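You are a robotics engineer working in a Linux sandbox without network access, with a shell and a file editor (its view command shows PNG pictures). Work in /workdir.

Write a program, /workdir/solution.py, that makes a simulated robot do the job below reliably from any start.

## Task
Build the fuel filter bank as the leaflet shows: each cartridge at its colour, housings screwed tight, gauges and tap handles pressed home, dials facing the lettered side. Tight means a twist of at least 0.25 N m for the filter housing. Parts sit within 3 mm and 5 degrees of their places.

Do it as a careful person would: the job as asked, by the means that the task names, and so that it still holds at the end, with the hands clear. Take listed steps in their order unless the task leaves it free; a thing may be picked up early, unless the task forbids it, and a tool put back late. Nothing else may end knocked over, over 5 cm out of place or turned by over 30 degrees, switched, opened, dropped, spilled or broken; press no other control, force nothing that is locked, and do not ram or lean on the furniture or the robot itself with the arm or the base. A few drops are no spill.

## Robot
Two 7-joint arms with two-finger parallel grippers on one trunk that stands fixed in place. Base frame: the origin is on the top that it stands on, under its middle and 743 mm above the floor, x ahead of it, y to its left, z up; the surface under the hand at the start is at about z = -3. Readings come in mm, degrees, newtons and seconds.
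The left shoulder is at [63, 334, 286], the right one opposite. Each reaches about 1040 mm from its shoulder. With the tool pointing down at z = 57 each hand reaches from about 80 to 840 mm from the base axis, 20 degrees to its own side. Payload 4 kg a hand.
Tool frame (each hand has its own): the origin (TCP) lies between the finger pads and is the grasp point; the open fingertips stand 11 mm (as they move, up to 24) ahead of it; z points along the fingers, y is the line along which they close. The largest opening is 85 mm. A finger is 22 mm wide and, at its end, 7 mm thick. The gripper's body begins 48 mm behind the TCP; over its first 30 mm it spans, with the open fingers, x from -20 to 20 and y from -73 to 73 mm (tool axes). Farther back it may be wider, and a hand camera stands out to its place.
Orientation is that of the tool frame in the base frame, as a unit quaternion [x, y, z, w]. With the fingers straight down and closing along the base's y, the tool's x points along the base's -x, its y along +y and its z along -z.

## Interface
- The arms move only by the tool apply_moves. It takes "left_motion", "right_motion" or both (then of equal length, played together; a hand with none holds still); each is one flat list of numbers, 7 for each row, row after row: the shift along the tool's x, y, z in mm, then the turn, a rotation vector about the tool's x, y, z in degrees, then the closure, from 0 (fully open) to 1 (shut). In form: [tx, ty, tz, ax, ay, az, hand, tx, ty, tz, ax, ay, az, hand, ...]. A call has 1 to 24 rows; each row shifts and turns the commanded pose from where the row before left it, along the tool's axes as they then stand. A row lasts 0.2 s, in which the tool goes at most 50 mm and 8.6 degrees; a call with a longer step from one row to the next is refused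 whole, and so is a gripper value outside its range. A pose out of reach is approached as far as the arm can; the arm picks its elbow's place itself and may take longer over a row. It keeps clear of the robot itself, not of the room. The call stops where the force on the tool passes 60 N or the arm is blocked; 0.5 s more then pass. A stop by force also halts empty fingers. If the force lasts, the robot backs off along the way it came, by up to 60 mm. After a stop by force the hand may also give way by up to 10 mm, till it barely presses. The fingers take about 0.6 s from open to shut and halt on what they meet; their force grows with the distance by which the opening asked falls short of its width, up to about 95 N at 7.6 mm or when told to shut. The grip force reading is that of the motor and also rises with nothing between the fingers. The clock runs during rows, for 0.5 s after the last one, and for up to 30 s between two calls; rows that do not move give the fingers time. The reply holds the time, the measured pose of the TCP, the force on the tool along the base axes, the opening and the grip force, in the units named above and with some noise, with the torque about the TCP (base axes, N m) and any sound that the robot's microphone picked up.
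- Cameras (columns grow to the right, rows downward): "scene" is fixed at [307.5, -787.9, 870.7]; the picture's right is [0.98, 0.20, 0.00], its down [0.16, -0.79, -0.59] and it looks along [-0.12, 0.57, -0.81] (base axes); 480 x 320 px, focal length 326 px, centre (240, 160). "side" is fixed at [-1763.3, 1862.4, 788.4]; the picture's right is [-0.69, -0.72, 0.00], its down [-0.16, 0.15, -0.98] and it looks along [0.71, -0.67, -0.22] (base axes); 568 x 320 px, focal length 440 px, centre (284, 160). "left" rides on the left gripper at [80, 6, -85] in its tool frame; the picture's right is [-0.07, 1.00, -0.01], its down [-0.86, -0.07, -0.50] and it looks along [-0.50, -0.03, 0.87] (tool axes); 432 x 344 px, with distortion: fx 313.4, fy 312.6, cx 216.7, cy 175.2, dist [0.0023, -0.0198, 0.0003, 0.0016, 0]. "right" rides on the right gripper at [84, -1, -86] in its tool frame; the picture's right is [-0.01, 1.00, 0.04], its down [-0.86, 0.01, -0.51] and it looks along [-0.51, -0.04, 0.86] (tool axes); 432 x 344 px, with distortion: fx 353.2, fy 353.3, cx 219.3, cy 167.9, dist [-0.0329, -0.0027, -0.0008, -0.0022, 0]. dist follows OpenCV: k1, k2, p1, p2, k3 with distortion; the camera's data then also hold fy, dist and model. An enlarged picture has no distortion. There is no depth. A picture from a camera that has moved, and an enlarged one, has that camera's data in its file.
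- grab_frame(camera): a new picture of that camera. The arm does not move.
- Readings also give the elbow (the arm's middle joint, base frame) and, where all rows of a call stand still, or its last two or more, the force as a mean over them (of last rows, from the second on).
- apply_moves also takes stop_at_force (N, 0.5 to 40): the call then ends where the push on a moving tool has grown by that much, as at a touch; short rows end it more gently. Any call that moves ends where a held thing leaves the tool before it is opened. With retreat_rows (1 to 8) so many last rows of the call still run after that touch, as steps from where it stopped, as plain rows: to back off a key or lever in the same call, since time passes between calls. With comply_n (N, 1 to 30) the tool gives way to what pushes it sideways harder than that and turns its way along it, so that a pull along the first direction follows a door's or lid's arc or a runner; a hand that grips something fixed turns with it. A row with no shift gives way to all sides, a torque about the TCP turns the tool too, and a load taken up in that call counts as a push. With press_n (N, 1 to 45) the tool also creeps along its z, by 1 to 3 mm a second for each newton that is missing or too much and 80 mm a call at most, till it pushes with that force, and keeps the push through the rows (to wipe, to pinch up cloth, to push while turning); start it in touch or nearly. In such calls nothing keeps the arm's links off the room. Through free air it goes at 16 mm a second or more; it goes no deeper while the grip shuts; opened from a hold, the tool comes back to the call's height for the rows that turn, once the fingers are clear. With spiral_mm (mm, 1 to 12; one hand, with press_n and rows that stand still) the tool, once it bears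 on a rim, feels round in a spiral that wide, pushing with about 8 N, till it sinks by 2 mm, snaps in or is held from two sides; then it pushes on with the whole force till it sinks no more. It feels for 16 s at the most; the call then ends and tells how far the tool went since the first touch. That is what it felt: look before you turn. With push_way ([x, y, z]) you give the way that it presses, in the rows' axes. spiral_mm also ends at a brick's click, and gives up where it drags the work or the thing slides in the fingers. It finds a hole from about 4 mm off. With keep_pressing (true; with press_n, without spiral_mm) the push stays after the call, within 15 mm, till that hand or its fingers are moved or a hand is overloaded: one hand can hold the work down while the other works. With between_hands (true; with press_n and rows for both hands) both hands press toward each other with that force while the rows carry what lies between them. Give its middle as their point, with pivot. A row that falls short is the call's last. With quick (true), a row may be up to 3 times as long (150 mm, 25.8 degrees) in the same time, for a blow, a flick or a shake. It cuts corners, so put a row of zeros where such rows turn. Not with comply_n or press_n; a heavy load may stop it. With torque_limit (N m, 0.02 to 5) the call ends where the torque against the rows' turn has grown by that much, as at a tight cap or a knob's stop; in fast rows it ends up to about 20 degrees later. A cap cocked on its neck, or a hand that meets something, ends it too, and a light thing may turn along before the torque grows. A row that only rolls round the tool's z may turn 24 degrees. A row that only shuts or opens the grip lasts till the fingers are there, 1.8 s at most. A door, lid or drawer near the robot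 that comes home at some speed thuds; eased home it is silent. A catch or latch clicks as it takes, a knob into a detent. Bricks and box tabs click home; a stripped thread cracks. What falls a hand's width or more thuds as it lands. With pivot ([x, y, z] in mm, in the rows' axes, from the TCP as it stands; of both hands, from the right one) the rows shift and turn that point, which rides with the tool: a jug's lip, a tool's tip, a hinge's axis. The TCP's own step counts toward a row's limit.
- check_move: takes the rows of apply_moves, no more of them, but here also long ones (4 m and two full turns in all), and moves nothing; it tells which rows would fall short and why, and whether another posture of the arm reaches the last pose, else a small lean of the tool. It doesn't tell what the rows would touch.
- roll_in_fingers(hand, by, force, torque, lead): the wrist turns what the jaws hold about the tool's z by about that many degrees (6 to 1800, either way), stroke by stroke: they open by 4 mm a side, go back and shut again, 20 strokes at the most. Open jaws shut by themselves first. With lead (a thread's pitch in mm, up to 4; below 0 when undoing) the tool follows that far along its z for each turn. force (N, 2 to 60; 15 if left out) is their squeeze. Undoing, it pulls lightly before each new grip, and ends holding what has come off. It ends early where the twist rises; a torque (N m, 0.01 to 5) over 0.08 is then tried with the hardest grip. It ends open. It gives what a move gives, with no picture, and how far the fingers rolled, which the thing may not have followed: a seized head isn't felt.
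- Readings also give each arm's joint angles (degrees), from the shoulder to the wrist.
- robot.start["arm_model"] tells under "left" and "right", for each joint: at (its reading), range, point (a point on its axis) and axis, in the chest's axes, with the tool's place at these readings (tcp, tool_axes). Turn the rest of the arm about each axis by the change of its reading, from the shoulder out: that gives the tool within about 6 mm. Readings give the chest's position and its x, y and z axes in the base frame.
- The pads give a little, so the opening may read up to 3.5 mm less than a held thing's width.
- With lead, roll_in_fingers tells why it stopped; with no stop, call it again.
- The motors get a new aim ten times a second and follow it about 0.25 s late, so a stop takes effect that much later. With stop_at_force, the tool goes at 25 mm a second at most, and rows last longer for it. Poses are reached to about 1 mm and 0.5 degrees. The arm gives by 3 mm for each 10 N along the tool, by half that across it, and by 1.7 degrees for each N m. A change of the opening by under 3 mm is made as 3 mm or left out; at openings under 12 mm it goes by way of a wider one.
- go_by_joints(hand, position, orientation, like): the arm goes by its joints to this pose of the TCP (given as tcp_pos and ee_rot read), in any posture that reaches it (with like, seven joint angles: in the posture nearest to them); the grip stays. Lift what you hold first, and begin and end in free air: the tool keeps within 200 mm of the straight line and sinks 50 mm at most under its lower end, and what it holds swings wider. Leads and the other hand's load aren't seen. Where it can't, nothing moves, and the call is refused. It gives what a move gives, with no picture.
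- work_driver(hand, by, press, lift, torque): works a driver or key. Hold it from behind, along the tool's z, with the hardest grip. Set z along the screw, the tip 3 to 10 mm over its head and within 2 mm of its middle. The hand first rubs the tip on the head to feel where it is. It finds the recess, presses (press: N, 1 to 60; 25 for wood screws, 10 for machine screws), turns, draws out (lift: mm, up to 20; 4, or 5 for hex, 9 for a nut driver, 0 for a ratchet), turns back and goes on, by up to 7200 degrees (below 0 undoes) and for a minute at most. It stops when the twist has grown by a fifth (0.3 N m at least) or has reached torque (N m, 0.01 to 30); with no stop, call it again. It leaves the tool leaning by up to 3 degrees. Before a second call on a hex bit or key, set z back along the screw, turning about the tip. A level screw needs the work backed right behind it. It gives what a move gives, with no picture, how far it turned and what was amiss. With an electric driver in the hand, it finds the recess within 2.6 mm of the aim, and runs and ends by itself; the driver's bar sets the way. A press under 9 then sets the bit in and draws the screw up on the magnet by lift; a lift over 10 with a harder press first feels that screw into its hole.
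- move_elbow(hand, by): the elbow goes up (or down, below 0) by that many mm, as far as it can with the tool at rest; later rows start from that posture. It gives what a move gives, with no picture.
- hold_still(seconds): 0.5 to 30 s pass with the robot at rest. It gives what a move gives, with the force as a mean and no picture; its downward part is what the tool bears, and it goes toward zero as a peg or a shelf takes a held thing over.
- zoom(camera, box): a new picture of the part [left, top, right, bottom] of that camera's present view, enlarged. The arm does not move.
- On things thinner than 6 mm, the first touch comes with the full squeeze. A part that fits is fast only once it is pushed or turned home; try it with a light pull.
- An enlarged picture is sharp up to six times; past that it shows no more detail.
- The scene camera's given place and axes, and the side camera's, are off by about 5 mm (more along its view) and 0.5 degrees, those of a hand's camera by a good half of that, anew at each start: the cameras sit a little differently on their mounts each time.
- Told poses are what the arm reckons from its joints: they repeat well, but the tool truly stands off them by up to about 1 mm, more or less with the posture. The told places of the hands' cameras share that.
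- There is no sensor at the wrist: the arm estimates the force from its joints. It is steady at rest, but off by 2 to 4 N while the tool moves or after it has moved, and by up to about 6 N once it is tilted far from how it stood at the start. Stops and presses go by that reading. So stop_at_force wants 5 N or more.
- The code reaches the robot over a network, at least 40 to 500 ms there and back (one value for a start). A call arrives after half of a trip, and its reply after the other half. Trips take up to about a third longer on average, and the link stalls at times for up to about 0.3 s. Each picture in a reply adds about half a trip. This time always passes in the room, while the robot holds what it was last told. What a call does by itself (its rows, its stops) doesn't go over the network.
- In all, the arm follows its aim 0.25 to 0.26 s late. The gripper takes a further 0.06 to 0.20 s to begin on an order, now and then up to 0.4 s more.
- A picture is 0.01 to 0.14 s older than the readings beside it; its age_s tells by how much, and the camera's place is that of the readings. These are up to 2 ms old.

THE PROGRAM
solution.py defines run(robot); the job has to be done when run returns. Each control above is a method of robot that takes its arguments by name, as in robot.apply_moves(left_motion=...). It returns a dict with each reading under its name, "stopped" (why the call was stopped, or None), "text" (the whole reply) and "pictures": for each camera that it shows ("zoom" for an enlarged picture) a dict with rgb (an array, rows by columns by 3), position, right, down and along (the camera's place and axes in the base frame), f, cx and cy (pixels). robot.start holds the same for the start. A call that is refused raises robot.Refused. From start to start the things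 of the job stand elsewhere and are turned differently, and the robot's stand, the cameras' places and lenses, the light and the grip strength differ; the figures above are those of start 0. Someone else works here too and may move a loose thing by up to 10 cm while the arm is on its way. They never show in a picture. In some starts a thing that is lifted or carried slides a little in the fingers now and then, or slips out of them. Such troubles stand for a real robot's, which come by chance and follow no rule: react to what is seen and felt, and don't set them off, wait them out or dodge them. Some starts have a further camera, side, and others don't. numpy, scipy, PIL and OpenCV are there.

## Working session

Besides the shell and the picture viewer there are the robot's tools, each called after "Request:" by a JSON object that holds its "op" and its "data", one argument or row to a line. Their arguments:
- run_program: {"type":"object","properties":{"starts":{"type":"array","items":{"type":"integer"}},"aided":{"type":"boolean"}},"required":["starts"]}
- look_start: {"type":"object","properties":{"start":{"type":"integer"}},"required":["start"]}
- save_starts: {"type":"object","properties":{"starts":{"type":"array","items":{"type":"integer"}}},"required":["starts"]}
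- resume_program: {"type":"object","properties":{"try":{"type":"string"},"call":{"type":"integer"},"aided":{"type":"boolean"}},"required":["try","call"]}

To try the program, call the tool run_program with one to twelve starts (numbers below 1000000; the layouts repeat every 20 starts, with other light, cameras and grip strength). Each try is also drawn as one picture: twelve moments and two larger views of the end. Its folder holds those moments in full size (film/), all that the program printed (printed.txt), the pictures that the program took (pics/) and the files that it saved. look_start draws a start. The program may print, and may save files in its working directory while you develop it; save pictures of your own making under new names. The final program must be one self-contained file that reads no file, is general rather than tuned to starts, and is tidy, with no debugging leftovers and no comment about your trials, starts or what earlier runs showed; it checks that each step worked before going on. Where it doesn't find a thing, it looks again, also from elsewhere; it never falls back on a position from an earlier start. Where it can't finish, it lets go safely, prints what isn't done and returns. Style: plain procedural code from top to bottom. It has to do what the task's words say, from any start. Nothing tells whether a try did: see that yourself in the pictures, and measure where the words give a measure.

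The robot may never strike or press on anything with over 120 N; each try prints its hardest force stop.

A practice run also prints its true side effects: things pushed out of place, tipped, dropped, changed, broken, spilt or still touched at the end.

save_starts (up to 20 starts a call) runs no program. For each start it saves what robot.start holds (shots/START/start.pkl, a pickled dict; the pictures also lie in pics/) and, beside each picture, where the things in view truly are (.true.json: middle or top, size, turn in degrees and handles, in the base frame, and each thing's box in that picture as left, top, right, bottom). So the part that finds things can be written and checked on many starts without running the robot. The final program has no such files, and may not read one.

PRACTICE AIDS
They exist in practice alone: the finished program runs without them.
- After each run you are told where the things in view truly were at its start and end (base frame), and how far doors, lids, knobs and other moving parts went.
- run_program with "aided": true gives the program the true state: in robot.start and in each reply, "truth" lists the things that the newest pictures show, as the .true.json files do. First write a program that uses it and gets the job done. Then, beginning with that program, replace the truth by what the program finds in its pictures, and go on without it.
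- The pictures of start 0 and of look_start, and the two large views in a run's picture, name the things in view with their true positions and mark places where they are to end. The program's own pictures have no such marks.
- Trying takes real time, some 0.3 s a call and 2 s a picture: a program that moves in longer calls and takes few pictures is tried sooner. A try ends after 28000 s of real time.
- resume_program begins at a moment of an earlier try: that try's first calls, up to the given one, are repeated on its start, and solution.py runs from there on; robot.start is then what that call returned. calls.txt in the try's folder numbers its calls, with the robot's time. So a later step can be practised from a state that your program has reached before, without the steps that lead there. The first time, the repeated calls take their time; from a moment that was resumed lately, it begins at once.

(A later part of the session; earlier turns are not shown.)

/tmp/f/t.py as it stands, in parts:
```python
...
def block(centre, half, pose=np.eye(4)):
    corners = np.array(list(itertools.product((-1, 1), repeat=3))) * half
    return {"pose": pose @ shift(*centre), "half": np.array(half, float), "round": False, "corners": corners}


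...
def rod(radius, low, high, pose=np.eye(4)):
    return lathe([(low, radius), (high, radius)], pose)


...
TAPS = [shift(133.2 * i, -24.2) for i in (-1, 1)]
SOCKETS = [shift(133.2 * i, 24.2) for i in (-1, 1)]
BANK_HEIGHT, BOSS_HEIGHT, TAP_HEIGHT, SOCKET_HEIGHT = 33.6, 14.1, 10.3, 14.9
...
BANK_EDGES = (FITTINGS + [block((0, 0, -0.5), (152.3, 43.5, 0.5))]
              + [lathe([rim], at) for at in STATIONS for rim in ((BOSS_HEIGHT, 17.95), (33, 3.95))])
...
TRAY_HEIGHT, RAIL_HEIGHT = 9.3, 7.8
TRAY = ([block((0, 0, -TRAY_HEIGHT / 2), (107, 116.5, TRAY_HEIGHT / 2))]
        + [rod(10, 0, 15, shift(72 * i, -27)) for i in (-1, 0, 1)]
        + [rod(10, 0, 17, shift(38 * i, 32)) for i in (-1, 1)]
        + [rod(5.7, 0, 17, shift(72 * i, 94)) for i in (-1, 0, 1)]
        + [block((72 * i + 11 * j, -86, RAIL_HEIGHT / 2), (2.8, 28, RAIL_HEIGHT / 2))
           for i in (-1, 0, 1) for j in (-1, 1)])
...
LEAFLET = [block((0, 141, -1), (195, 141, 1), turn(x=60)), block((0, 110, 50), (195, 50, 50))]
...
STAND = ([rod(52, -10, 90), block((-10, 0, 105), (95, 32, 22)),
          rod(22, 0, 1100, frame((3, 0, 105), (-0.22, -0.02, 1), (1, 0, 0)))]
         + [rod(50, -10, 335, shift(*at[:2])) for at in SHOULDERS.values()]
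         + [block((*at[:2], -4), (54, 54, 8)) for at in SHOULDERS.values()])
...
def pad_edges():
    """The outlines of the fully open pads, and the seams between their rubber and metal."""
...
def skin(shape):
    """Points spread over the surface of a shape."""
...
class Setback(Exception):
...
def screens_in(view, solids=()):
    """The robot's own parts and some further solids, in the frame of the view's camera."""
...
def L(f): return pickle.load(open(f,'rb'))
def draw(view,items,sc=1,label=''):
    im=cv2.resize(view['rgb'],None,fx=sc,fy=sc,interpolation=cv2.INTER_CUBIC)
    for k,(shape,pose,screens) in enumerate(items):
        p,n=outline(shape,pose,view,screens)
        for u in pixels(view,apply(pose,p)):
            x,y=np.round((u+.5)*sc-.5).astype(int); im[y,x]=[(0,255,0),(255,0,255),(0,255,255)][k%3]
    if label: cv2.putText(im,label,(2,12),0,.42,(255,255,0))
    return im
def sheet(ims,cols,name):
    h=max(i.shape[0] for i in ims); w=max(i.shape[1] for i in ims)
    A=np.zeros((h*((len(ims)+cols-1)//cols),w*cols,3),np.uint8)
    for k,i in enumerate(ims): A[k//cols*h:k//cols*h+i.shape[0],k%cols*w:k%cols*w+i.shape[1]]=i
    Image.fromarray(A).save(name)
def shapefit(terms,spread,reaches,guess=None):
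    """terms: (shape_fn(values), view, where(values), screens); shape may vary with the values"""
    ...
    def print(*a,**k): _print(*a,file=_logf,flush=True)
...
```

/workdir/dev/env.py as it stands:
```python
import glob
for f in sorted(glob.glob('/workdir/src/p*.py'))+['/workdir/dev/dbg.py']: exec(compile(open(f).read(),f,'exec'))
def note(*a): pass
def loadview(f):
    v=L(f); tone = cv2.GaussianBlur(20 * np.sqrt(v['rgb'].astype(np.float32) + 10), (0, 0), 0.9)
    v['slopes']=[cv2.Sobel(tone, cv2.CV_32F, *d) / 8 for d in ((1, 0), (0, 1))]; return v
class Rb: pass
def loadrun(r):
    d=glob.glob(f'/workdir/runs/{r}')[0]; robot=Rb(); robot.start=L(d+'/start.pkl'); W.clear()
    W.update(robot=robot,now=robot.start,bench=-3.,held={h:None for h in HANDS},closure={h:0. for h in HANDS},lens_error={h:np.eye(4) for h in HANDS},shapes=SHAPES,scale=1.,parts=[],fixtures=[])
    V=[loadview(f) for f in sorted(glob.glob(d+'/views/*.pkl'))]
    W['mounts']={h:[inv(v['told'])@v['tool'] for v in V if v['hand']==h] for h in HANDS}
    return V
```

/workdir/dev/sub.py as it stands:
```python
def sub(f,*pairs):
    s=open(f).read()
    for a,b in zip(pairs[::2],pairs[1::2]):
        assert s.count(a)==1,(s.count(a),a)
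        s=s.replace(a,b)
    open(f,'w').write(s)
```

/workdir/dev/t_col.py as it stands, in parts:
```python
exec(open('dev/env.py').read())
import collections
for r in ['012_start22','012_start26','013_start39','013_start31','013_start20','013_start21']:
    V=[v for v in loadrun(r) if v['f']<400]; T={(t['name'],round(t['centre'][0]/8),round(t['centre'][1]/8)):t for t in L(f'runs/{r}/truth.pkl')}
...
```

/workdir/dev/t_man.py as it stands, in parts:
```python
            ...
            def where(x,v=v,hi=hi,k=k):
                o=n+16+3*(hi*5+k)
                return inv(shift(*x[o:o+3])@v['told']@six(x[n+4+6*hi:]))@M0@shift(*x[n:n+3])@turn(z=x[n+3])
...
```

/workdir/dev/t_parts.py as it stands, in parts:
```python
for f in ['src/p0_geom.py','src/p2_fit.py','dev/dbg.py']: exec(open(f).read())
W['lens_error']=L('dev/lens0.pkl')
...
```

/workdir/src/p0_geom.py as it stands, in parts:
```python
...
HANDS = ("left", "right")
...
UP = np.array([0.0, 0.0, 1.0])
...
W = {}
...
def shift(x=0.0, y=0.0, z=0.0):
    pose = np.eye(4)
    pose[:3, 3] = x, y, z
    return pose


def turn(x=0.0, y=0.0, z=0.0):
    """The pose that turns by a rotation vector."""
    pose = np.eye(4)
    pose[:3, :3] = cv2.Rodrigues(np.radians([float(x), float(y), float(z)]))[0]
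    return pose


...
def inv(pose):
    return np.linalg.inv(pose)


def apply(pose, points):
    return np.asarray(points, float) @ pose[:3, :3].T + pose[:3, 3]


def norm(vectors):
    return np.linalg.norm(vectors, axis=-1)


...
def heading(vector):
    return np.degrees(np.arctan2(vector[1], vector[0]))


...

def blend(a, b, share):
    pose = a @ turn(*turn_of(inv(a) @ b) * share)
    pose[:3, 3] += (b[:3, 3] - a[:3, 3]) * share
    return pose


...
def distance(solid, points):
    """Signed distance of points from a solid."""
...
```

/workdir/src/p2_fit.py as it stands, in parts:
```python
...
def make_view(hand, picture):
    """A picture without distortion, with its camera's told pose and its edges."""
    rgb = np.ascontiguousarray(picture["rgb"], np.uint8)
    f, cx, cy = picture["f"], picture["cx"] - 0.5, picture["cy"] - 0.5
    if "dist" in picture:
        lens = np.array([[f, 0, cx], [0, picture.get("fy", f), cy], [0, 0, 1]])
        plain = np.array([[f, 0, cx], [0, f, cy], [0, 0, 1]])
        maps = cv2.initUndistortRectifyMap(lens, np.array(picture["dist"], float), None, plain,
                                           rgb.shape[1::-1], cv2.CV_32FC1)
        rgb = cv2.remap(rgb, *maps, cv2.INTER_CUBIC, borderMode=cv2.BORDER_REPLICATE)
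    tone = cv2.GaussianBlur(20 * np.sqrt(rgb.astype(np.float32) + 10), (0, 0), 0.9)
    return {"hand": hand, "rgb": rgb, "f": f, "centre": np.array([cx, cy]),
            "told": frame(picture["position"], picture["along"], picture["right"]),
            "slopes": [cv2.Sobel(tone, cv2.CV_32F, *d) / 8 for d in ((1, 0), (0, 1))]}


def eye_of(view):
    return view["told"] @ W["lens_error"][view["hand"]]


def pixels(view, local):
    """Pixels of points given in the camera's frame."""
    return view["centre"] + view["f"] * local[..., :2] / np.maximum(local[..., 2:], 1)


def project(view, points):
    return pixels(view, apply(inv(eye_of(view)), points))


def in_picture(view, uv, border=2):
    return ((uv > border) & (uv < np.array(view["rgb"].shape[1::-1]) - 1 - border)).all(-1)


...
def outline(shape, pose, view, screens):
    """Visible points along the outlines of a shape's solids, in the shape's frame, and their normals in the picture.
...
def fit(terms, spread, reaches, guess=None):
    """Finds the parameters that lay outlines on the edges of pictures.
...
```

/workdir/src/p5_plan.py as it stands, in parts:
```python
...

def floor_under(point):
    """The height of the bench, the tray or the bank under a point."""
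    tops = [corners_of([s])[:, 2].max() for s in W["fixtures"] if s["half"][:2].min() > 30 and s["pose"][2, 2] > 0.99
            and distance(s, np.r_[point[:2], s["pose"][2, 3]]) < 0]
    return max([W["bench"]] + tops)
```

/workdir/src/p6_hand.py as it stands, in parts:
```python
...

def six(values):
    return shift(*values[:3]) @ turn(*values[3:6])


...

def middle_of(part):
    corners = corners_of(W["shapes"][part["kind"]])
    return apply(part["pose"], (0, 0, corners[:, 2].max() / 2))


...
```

View /workdir/v/a.png

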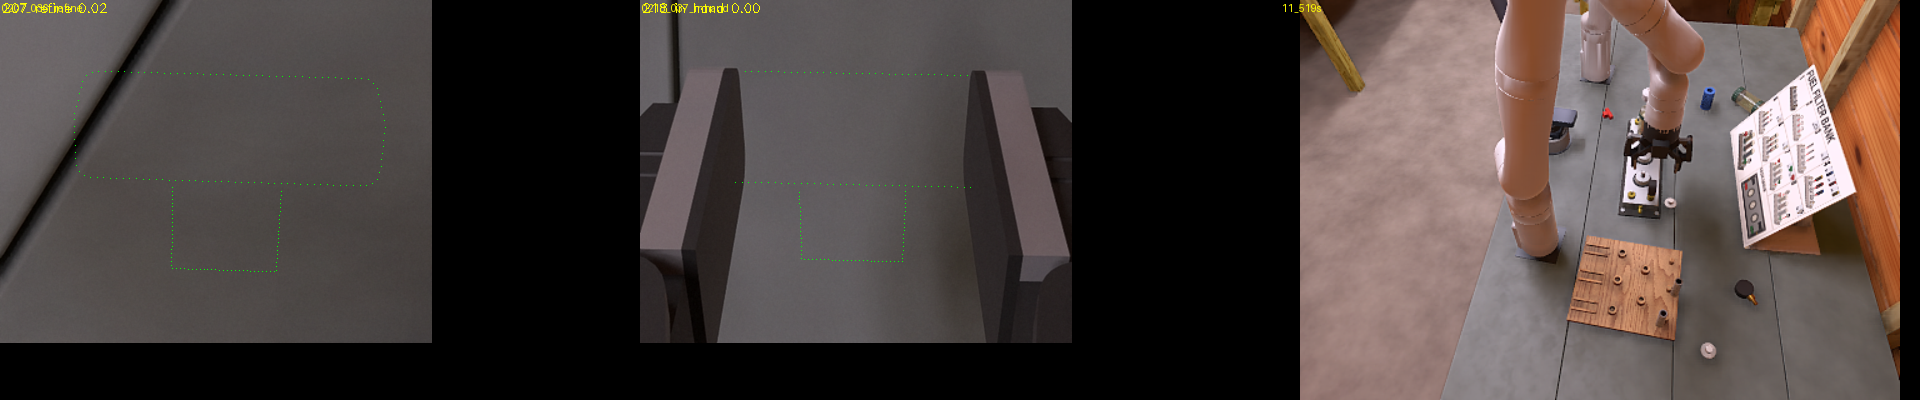

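```bash
cd /workdir && python3 - <<'EOF'
exec(open('dev/sub.py').read())
sub('src/p2_fit.py','"centre": np.array([cx, cy]),','"centre": np.array([cx, cy]), "size": np.array(rgb.shape[1::-1]),',
'(uv < np.array(view["rgb"].shape[1::-1]) - 1 - border)','(uv < view["size"] - 1 - border)')
sub('dev/env.py',"; return v","; v['size']=np.array(v['rgb'].shape[1::-1]); return v")
s=open('src/p6_hand.py').read()
a=s.index('def six('); b=s.index('def middle_of')
blk=s[a:b]; open('src/p6_hand.py','w').write(s[:a]+s[b:])
sub('src/p0_geom.py','def blend(',blk+'def blend(')
s=open('src/p5_plan.py').read(); a=s.index('def floor_under'); open('src/p5_plan.py','w').write(s[:a])
EOF
cat > src/p4_scan.py <<'EOF'
# ---------------------------------------------------------------- searching pictures for shapes

# Ranges of log(red / green), log(blue / green) and log brightness, all measured against the bench's grey.
PAINTS = {
    "red": ((0.5, 3), (-0.75, 0.3), (-9, 9)),
    "yellow": ((0.0, 0.42), (-3, -0.55), (-9, 9)),
    "blue": ((-2, -0.08), (0.22, 3), (-9, 9)),
    "green": ((-3, -0.33), (-2, 0.1), (-9, 9)),
    "moss": ((-0.5, -0.06), (-0.35, 0.06), (-9, 9)),
    "brass": ((0.08, 0.9), (-3, -0.4), (-9, 9)),
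    "wood": ((0.1, 0.9), (-1.2, -0.12), (-9, 9)),
    "white": ((-0.1, 0.2), (-0.22, 0.15), (0.08, 9)),
    "steel": ((-0.1, 0.25), (-0.25, 0.15), (-9, 9)),
    "dark": ((-0.15, 0.4), (-0.45, 0.25), (-9, -0.08)),
}
DIRECTIONS = 8


def tint_of(view):
    red, green, blue = np.log(cv2.GaussianBlur(view["rgb"].astype(np.float32), (0, 0), 0.8) + 8).transpose(2, 0, 1)
    return np.dstack([red - green, blue - green, green])


def learn_grey(views):
    """Takes the commonest colour in each camera's views as the bench's grey."""
    for hand in {view["hand"] for view in views}:
        tints = np.vstack([tint_of(view)[:200:5, ::5, :2].reshape(-1, 2) for view in views if view["hand"] == hand])
        grey = np.median(tints, axis=0)
        W["grey"][hand] = np.median(tints[norm(tints - grey) < 0.12], axis=0)


def prepare(view):
    """Adds maps to a view: what is not hidden by the robot, where each paint is, and edges by their direction."""
    hidden = np.pad(np.zeros(view["size"][::-1] - 2, np.uint8), 1, constant_values=1)
    for solid in screens_in(view, STAND):
        local = skin([solid])
        uv = pixels(view, local[local[:, 2] > 10])
        if len(uv) > 2:
            cv2.fillConvexPoly(hidden, cv2.convexHull(uv.astype(np.int32)), 1)
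    view["seen"] = cv2.dilate(hidden, np.ones((7, 7))) == 0
    tint = tint_of(view) - np.r_[W["grey"][view["hand"]], 0]
    grey = view["seen"] & (norm(tint[..., :2]) < 0.08)
    tint[..., 2] -= np.median(tint[grey, 2] if grey.mean() > 0.05 else tint[..., 2])
    view["paints"] = np.array([((tint > low) & (tint < high)).all(-1) for low, high in map(np.transpose, PAINTS.values())])
    dx, dy = view["slopes"]
    edges = []
    for angle in np.arange(DIRECTIONS, dtype=np.float32) * np.float32(np.pi / DIRECTIONS):
        across, along = norm(dx * np.cos(angle) + dy * np.sin(angle)), norm(dx * np.sin(angle) - dy * np.cos(angle))
        strength = np.maximum(across - along, 0) ** 2
        edges.append(strength / (strength + 16) * view["seen"])
    view["edges"] = np.array(edges)
    return view


def tally(view, maps, layers, points):
    """The mean of the maps' layers at those points of each set that are seen, and the share that is seen."""
    u, v = np.moveaxis(np.clip(project(view, points) + 0.5, 0, view["size"] - 1).astype(int), -1, 0)
    seen = view["seen"][v, u]
    return (maps[layers, v, u] * seen).sum(-1) / np.maximum(seen.sum(-1), 1), seen.mean(-1)


def paint_match(view, probes, pose, spots=np.zeros((1, 3))):
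    layers = [list(PAINTS).index(paint) for paint, _ in probes]
    return tally(view, view["paints"], layers, apply(pose, [point for _, point in probes]) + spots[:, None])


def edge_match(view, shape, pose, spots=np.zeros((1, 3)), edges=None, count=200):
    boundless = dict(view, centre=np.array([5000, 5000]), size=np.array([10000, 10000]))
    points, normals = outline(shape, inv(eye_of(view)) @ pose, boundless, [])
    if not len(points):
        return np.zeros(len(spots)), np.zeros(len(spots))
    chosen = np.linspace(0, len(points) - 1, min(count, len(points))).astype(int)
    layers = np.rint(heading(normals[chosen].T) * DIRECTIONS / 180).astype(int) % DIRECTIONS
    return tally(view, view["edges"] if edges is None else edges, layers, apply(pose, points[chosen]) + spots[:, None])


def spots_under(view, uv, heights):
    """Where the rays through these pixels come down to these heights."""
    eye = eye_of(view)
    rays = np.column_stack([(uv - view["centre"]) / view["f"], np.ones(len(uv))]) @ eye[:3, :3].T
    return eye[:3, 3] + rays * ((heights - eye[2, 3]) / np.minimum(rays[:, 2], -0.05))[:, None]


def scan(view, shape, probes, rests, spots, slack=1, least_seen=0.75, cell=70):
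    """Tries the shape in each resting pose at each spot. Returns the best (score, pose) of each cell and rest."""
    edges = np.array([cv2.dilate(layer, np.ones((2 * slack + 1,) * 2)) for layer in view["edges"]])
    found = []
    for rest in rests:
        paint, seen = paint_match(view, probes, rest, spots)
        good = (paint >= 0.6) & (seen >= least_seen - 0.15)
        paint, near = paint[good], spots[good]
        cells = np.floor(near[:, :2] / cell) @ (1, 1000)
        for inside in (cells == number for number in np.unique(cells)):
            middle = near[inside].mean(0)
            edge, seen = edge_match(view, shape, shift(*middle) @ rest, near[inside] - middle, edges, 48)
            scores = edge * (1 + paint[inside]) / 2 * (seen >= least_seen)
            for _ in range(3):
                best = np.argmax(scores)
                if scores[best] > 0.3:
                    found.append((scores[best], shift(*near[inside][best]) @ rest))
                    scores[norm(near[inside] - near[inside][best]) < 15] = 0
    return found


def likeness(views, shape, probes, pose):
    """How well edges and colours agree with the shape at this pose, from 0 to 1, over the views that show it."""
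    total, weights = 0.0, 0.1
    for view in views:
        (edge,), (seen,) = edge_match(view, shape, pose)
        (paint,), (probed,) = paint_match(view, probes, pose)
        total, weights = total + seen * probed * edge * paint, weights + seen * probed
    return total / weights


def grid(xs, ys, z):
    return np.array(list(itertools.product(xs, ys, [z])), float)


def floor_under(points):
    """The height of the bench, the tray or the bank under each point."""
    heights = np.full(np.shape(points)[:-1], W["bench"])
    for solid in W["floors"]:
        over = distance(solid, points * (1, 1, 0) + solid["pose"][:3, 3] * UP) < 0
        heights = np.where(over, np.maximum(heights, solid["pose"][2, 3] + solid["half"][2]), heights)
    return heights


EOF
cat > dev/t_bank.py <<'EOF'
exec(open('dev/env.py').read())
def magnify(s): return np.diag([s,s,s,1.])
BANK_PROBES=[("brass",(*at[:2,3]+(7*i,0),9)) for at in TAPS+SOCKETS for i in(-1,1)]
out={}; ims=[]
for r in ['012_start22','012_start26','013_start39','013_start31','013_start20','013_start21']:
    A=loadrun(r); V=[v for v in A if v['f']<400]; W['grey']={}; t=time.time(); learn_grey(V); [prepare(v) for v in V]; t1=time.time()
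    rests=[turn(z=a)@magnify(s)@shift(z=BANK_HEIGHT) for a in range(-114,-65,3) for s in np.arange(.93,1.22,.04)]
    spots=grid(range(150,450,4),range(-480,481,4),-3)
    F=[]
    for v in V[:9]:
        sp=spots[in_picture(v,project(v,spots),40)]
        if len(sp): F+=scan(v,BANK_EDGES,BANK_PROBES,rests,sp,2,.6,2000)
    F.sort(key=lambda f:-f[0]); t2=time.time(); P=F[0][1]
    terms=[(BANK_EDGES,v,lambda x,v=v,i=7+6*HANDS.index(v['hand']): inv(v['told']@six(x[i:i+6]))@P@six(x)@magnify(1+x[6]),screens_in(v,STAND)) for v in V if edge_match(v,BANK_EDGES,P)[1][0]>.25]
    pads=[(pad_edges(),v,lambda x,v=v,i=7+6*HANDS.index(v['hand']): inv(six(x[i:i+6]))@np.mean(W['mounts'][v['hand']],0),[]) for v in A if v['f']>400 and abs(v['centre'][0]-216)>150][:4]
    sp=np.r_[5,5,8,.05,.05,2,.04,[2,2,3,.3,.3,.3]*2]
    x,sh=fit(terms,sp,(10,8,6,4,3)); x,sh=fit(terms+pads,sp,(32,24,16,12,8,6,4,3,2,2),x)
    B=P@six(x)@magnify(1+x[6]); s=norm(B[:3,0]); B=B@magnify(1/s)
    print(r,f'{t1-t:.1f} {t2-t1:.1f} {time.time()-t2:.1f}',np.array([f[0] for f in F[:2]]),B[:3,3],round(heading(B[:3,0]),2),round(s,4),x[7:],'\n   ',np.array(sh))
    out[r]=(B,s,{h:six(x[7+6*i:13+6*i]) for i,h in enumerate(HANDS)})
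    ims+=[draw(p[1],[(p[0],p[2](x),[])])[::2,::2] for p in pads]
pickle.dump(out,open('dev/banks.pkl','wb')); sheet(ims,8,'v/a.png')
EOF
python3 dev/t_bank.py
```

```text
012_start22 0.9 3.3 0.8 [0.92 0.83] [ 293.69 -208.57   30.13] -83.66 1.149 [ 1.69 -0.52 -1.33  0.12  0.3   0.06 -3.36  4.26  2.87 -0.29 -0.12  0.08] 
    [0.9  0.86 0.86 0.87 0.92 0.89 0.93 0.88 0.93]
012_start26 0.7 3.8 0.6 [0.53 0.47] [287.45 304.84  29.3 ] -93.54 1.0546 [-0.43 -0.48 -0.01  0.06 -0.06 -0.38 -1.11 -0.31  0.14 -0.01  0.04  0.14] 
    [0.89 0.92 0.88 0.83 0.93 0.64 0.05 0.99]
013_start39 1.7 6.6 1.5 [0.89 0.83] [247.77 356.54  30.24] -86.46 1.0446 [ 0.43 -2.92 -1.78 -0.12 -0.08  0.18 -1.05 -0.36 -3.86  0.17 -0.19 -0.17] 
    [0.9  0.91 0.95 0.94 0.91 0.95 0.9  0.9  0.91 1.   0.96 0.93 0.93]
013_start31 1.6 4.9 2.0 [0.93 0.92] [ 262.9  -340.73   29.19] -88.89 1.057 [ 2.16 -0.51  1.11  0.1   0.32  0.05  0.17  0.77  2.03 -0.22 -0.07 -0.08] 
    [0.93 0.93 0.94 0.84 0.88 0.86 0.93 0.95 0.85 0.96 0.94 0.95 0.93 0.97 0.98 0.96 0.92]
013_start20 1.4 5.2 1.6 [0.92 0.92] [271.69 -41.44  31.47] -84.86 1.0001 [ 1.86 -0.38 -0.21  0.17  0.1  -0.14 -0.79  1.9  -2.14 -0.22  0.02 -0.07] 
    [0.85 0.82 0.85 0.9  0.94 0.92 0.9  0.97 0.92 0.94 0.92 0.9  0.94 1.   1.  ]
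013_start21 1.5 5.1 1.6 [0.85 0.81] [ 288.69 -116.46   28.78] -95.82 1.0456 [ 1.84  2.82  1.39 -0.24 -0.28 -0.28  1.82  1.42  6.31  0.27  0.11  0.1 ] 
    [0.81 0.83 0.85 0.87 0.89 0.77 0.82 0.92 0.87 0.94 0.89 0.99 0.98 0.98 0.94]
```

```bash
cd /workdir && cat > dev/t_tray.py <<'EOF'
exec(open('dev/env.py').read())
def magnify(s): return np.diag([s,s,s,1.])
Bk=L('dev/banks.pkl'); ims=[]; ims2=[]
D0=dict(hx=107,hy=116.5,p=72,y1=-27,r1=10,h1=15,x2=38,y2=32,r2=10,h2=17,y3=94,r3=5.7,h3=17,g=11,y4=-86,w=2.8,l=28,h4=7.8,H=9.3); K=list(D0)
def tray(v):
    globals().update({'_'+k:D0[k]+v[6+i] for i,k in enumerate(K)})
    return ([block((0, 0, -_H / 2), (_hx,_hy,_H / 2))]+[rod(_r1,0,_h1,shift(_p*i,_y1)) for i in(-1,0,1)]+[rod(_r2,0,_h2,shift(_x2*i,_y2)) for i in(-1,1)]+[rod(_r3,0,_h3,shift(_p*i,_y3)) for i in(-1,0,1)]+[block((_p*i+_g*j,_y4,_h4/2),(_w,_l,_h4/2)) for i in(-1,0,1) for j in(-1,1)])
def leaf(v): return [block((0, 141+v[7], -1), (195+v[6], 141+v[7], 1), turn(x=60+v[8]))]
print(K)
for r,(B,s,le) in Bk.items():
    A=loadrun(r); V=[v for v in A if v['f']<400]; W['grey']={}; W['lens_error']=le; learn_grey(V); [prepare(v) for v in V]; bench=B[2,3]-BANK_HEIGHT*s; t=time.time()
    rests=[turn(z=a)@magnify(s)@shift(z=TRAY_HEIGHT) for a in range(-135,-44,3)]
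    spots=grid(range(130,520,4),range(-900,500,4),bench); F=[]
    PR=[("wood",(x,y,0)) for x in(-98,0,98) for y in(-50,60)]
    for v in V:
        sp=spots[in_picture(v,project(v,spots),60)]
        if len(sp) and v['paints'][6][v['seen']].mean()>.08: F+=scan(v,TRAY[:1],PR,rests,sp,2,.6,2000)
    F.sort(key=lambda f:-f[0]); P=F[0][1]
    terms=[(tray,v,lambda x,v=v: inv(eye_of(v))@P@six(x),screens_in(v,STAND)) for v in V if edge_match(v,TRAY,P)[1][0]>.4]
    sp=np.r_[5,5,.01,.01,.01,2,[1e-3]*len(K)]; sp[6:8]=3
    x,sh=shapefit(terms,sp,(8,6,4,3)); sp[6:]=1.5; x,sh=shapefit(terms,sp,(4,4,3,3,2,2),x)
    print(r,round(F[0][0],2),(P@six(x))[:3,3],(np.array(list(D0.values()))+x[6:]).round(1),round(time.time()-t))
    tm=max(terms,key=lambda t:edge_match(t[1],TRAY,P)[1][0]); c=project(tm[1],P[:3,3])*2
    ims.append(cv2.getRectSubPix(draw(tm[1],[(tray(x),tm[2](x),tm[3])],2),(500,500),tuple(c)))
    rests=[turn(z=a) for a in np.arange(-110,-70,2)]; spots=grid(range(440,620,4),B[1,3]+np.arange(-160,160,4),bench); F=[]
    PR=[("white",apply(turn(x=60),(x,y,0))) for x in(-190,-100,0,100,190) for y in(3,)]
    for v in V:
        sp=spots[in_picture(v,project(v,spots),0)]
        if len(sp): F+=scan(v,LEAFLET[:1],PR,rests,sp,2,.3,2000)
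    F.sort(key=lambda f:-f[0])
    if not F: continue
    P=F[0][1]
    terms=[(leaf,v,lambda x,v=v: inv(eye_of(v))@P@six(x),screens_in(v,STAND)) for v in V if edge_match(v,LEAFLET[:1],P)[1][0]>.1]
    x,sh=shapefit(terms,[10,10,.01,.01,.01,3,10,10,3],(16,12,8,6,4,3)); print('  leaf',round(F[0][0],2),(P@six(x))[:3,3],x[6:],[a for a,b in sh])
    tm=max(terms,key=lambda t:edge_match(t[1],LEAFLET[:1],P)[1][0]); ims2.append(draw(tm[1],[(leaf(x),tm[2](x),tm[3])],1))
sheet(ims[:3]+ims2[-3:],3,'v/a.png')
EOF
python3 dev/t_tray.py
```

```text
['hx', 'hy', 'p', 'y1', 'r1', 'h1', 'x2', 'y2', 'r2', 'h2', 'y3', 'r3', 'h3', 'g', 'y4', 'w', 'l', 'h4', 'H']
012_start22 0.93 [ 429.27 -578.71    2.21] [105.8 118.5  71.  -26.3   9.6  14.8  37.6  32.8   9.8  16.8  93.6   5.9  17.1  11.6 -85.7   0.   28.5   9.4   9.2] 2
012_start26 0.96 [218.52 -70.26   3.67] [107.6 116.   71.1 -26.3   8.3  15.   38.3  32.4   8.4  17.   93.9   5.2  17.   11.6 -86.2   1.5  29.1   5.    9.5] 2
013_start39 0.97 [327.57  51.67   4.86] [106.4 115.7  70.5 -26.    8.1  14.4  38.1  31.9   8.2  16.3  93.8   5.9  16.7  11.5 -84.6   1.9  29.5   7.2   7.8] 3
  leaf 0.99 [484.78 402.73  -4.86] [-0.65 -0.   -1.21] [0.98, 1.0, 0.6, 1.0, 0.57, 0.75]
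013_start31 0.97 [ 215.5  -682.72    3.5 ] [106.6 116.1  69.7 -26.    8.1  14.4  37.1  31.9   7.9  16.5  93.1   5.5  16.8  11.4 -85.7   2.2  29.6   8.1   9. ] 3
  leaf 0.97 [ 464.57 -349.06   -6.32] [-2.85  0.67  0.95] [0.96, 1.0, 1.0, 0.92, 0.73, 0.72, 0.61, 0.36]
013_start20 0.97 [ 287.65 -400.64    7.17] [106.4 115.8  71.  -26.2   8.   14.4  37.1  32.3   7.5  16.4  93.5   5.6  16.5  11.6 -85.8   0.5  29.6   8.8   8.4] 3
  leaf 0.45 [442.56 -11.95  -2.13] [9.05 3.37 2.76] [0.11, 0.3, 0.23, 0.16, 0.21, 0.18, 0.31, 0.23]
013_start21 0.93 [ 318.74 -487.13    3.38] [106.7 115.8  69.8 -26.3   8.   14.6  38.6  32.2   7.4  16.4  94.2   6.   16.8  11.5 -85.6   2.4  30.6   8.6   8.2] 3
  leaf 0.44 [ 440.45 -198.67   -6.35] [ 3.07 -2.06  1.18] [0.25, 0.15, 0.18, 0.2, 0.29, 0.12, 0.12]
```

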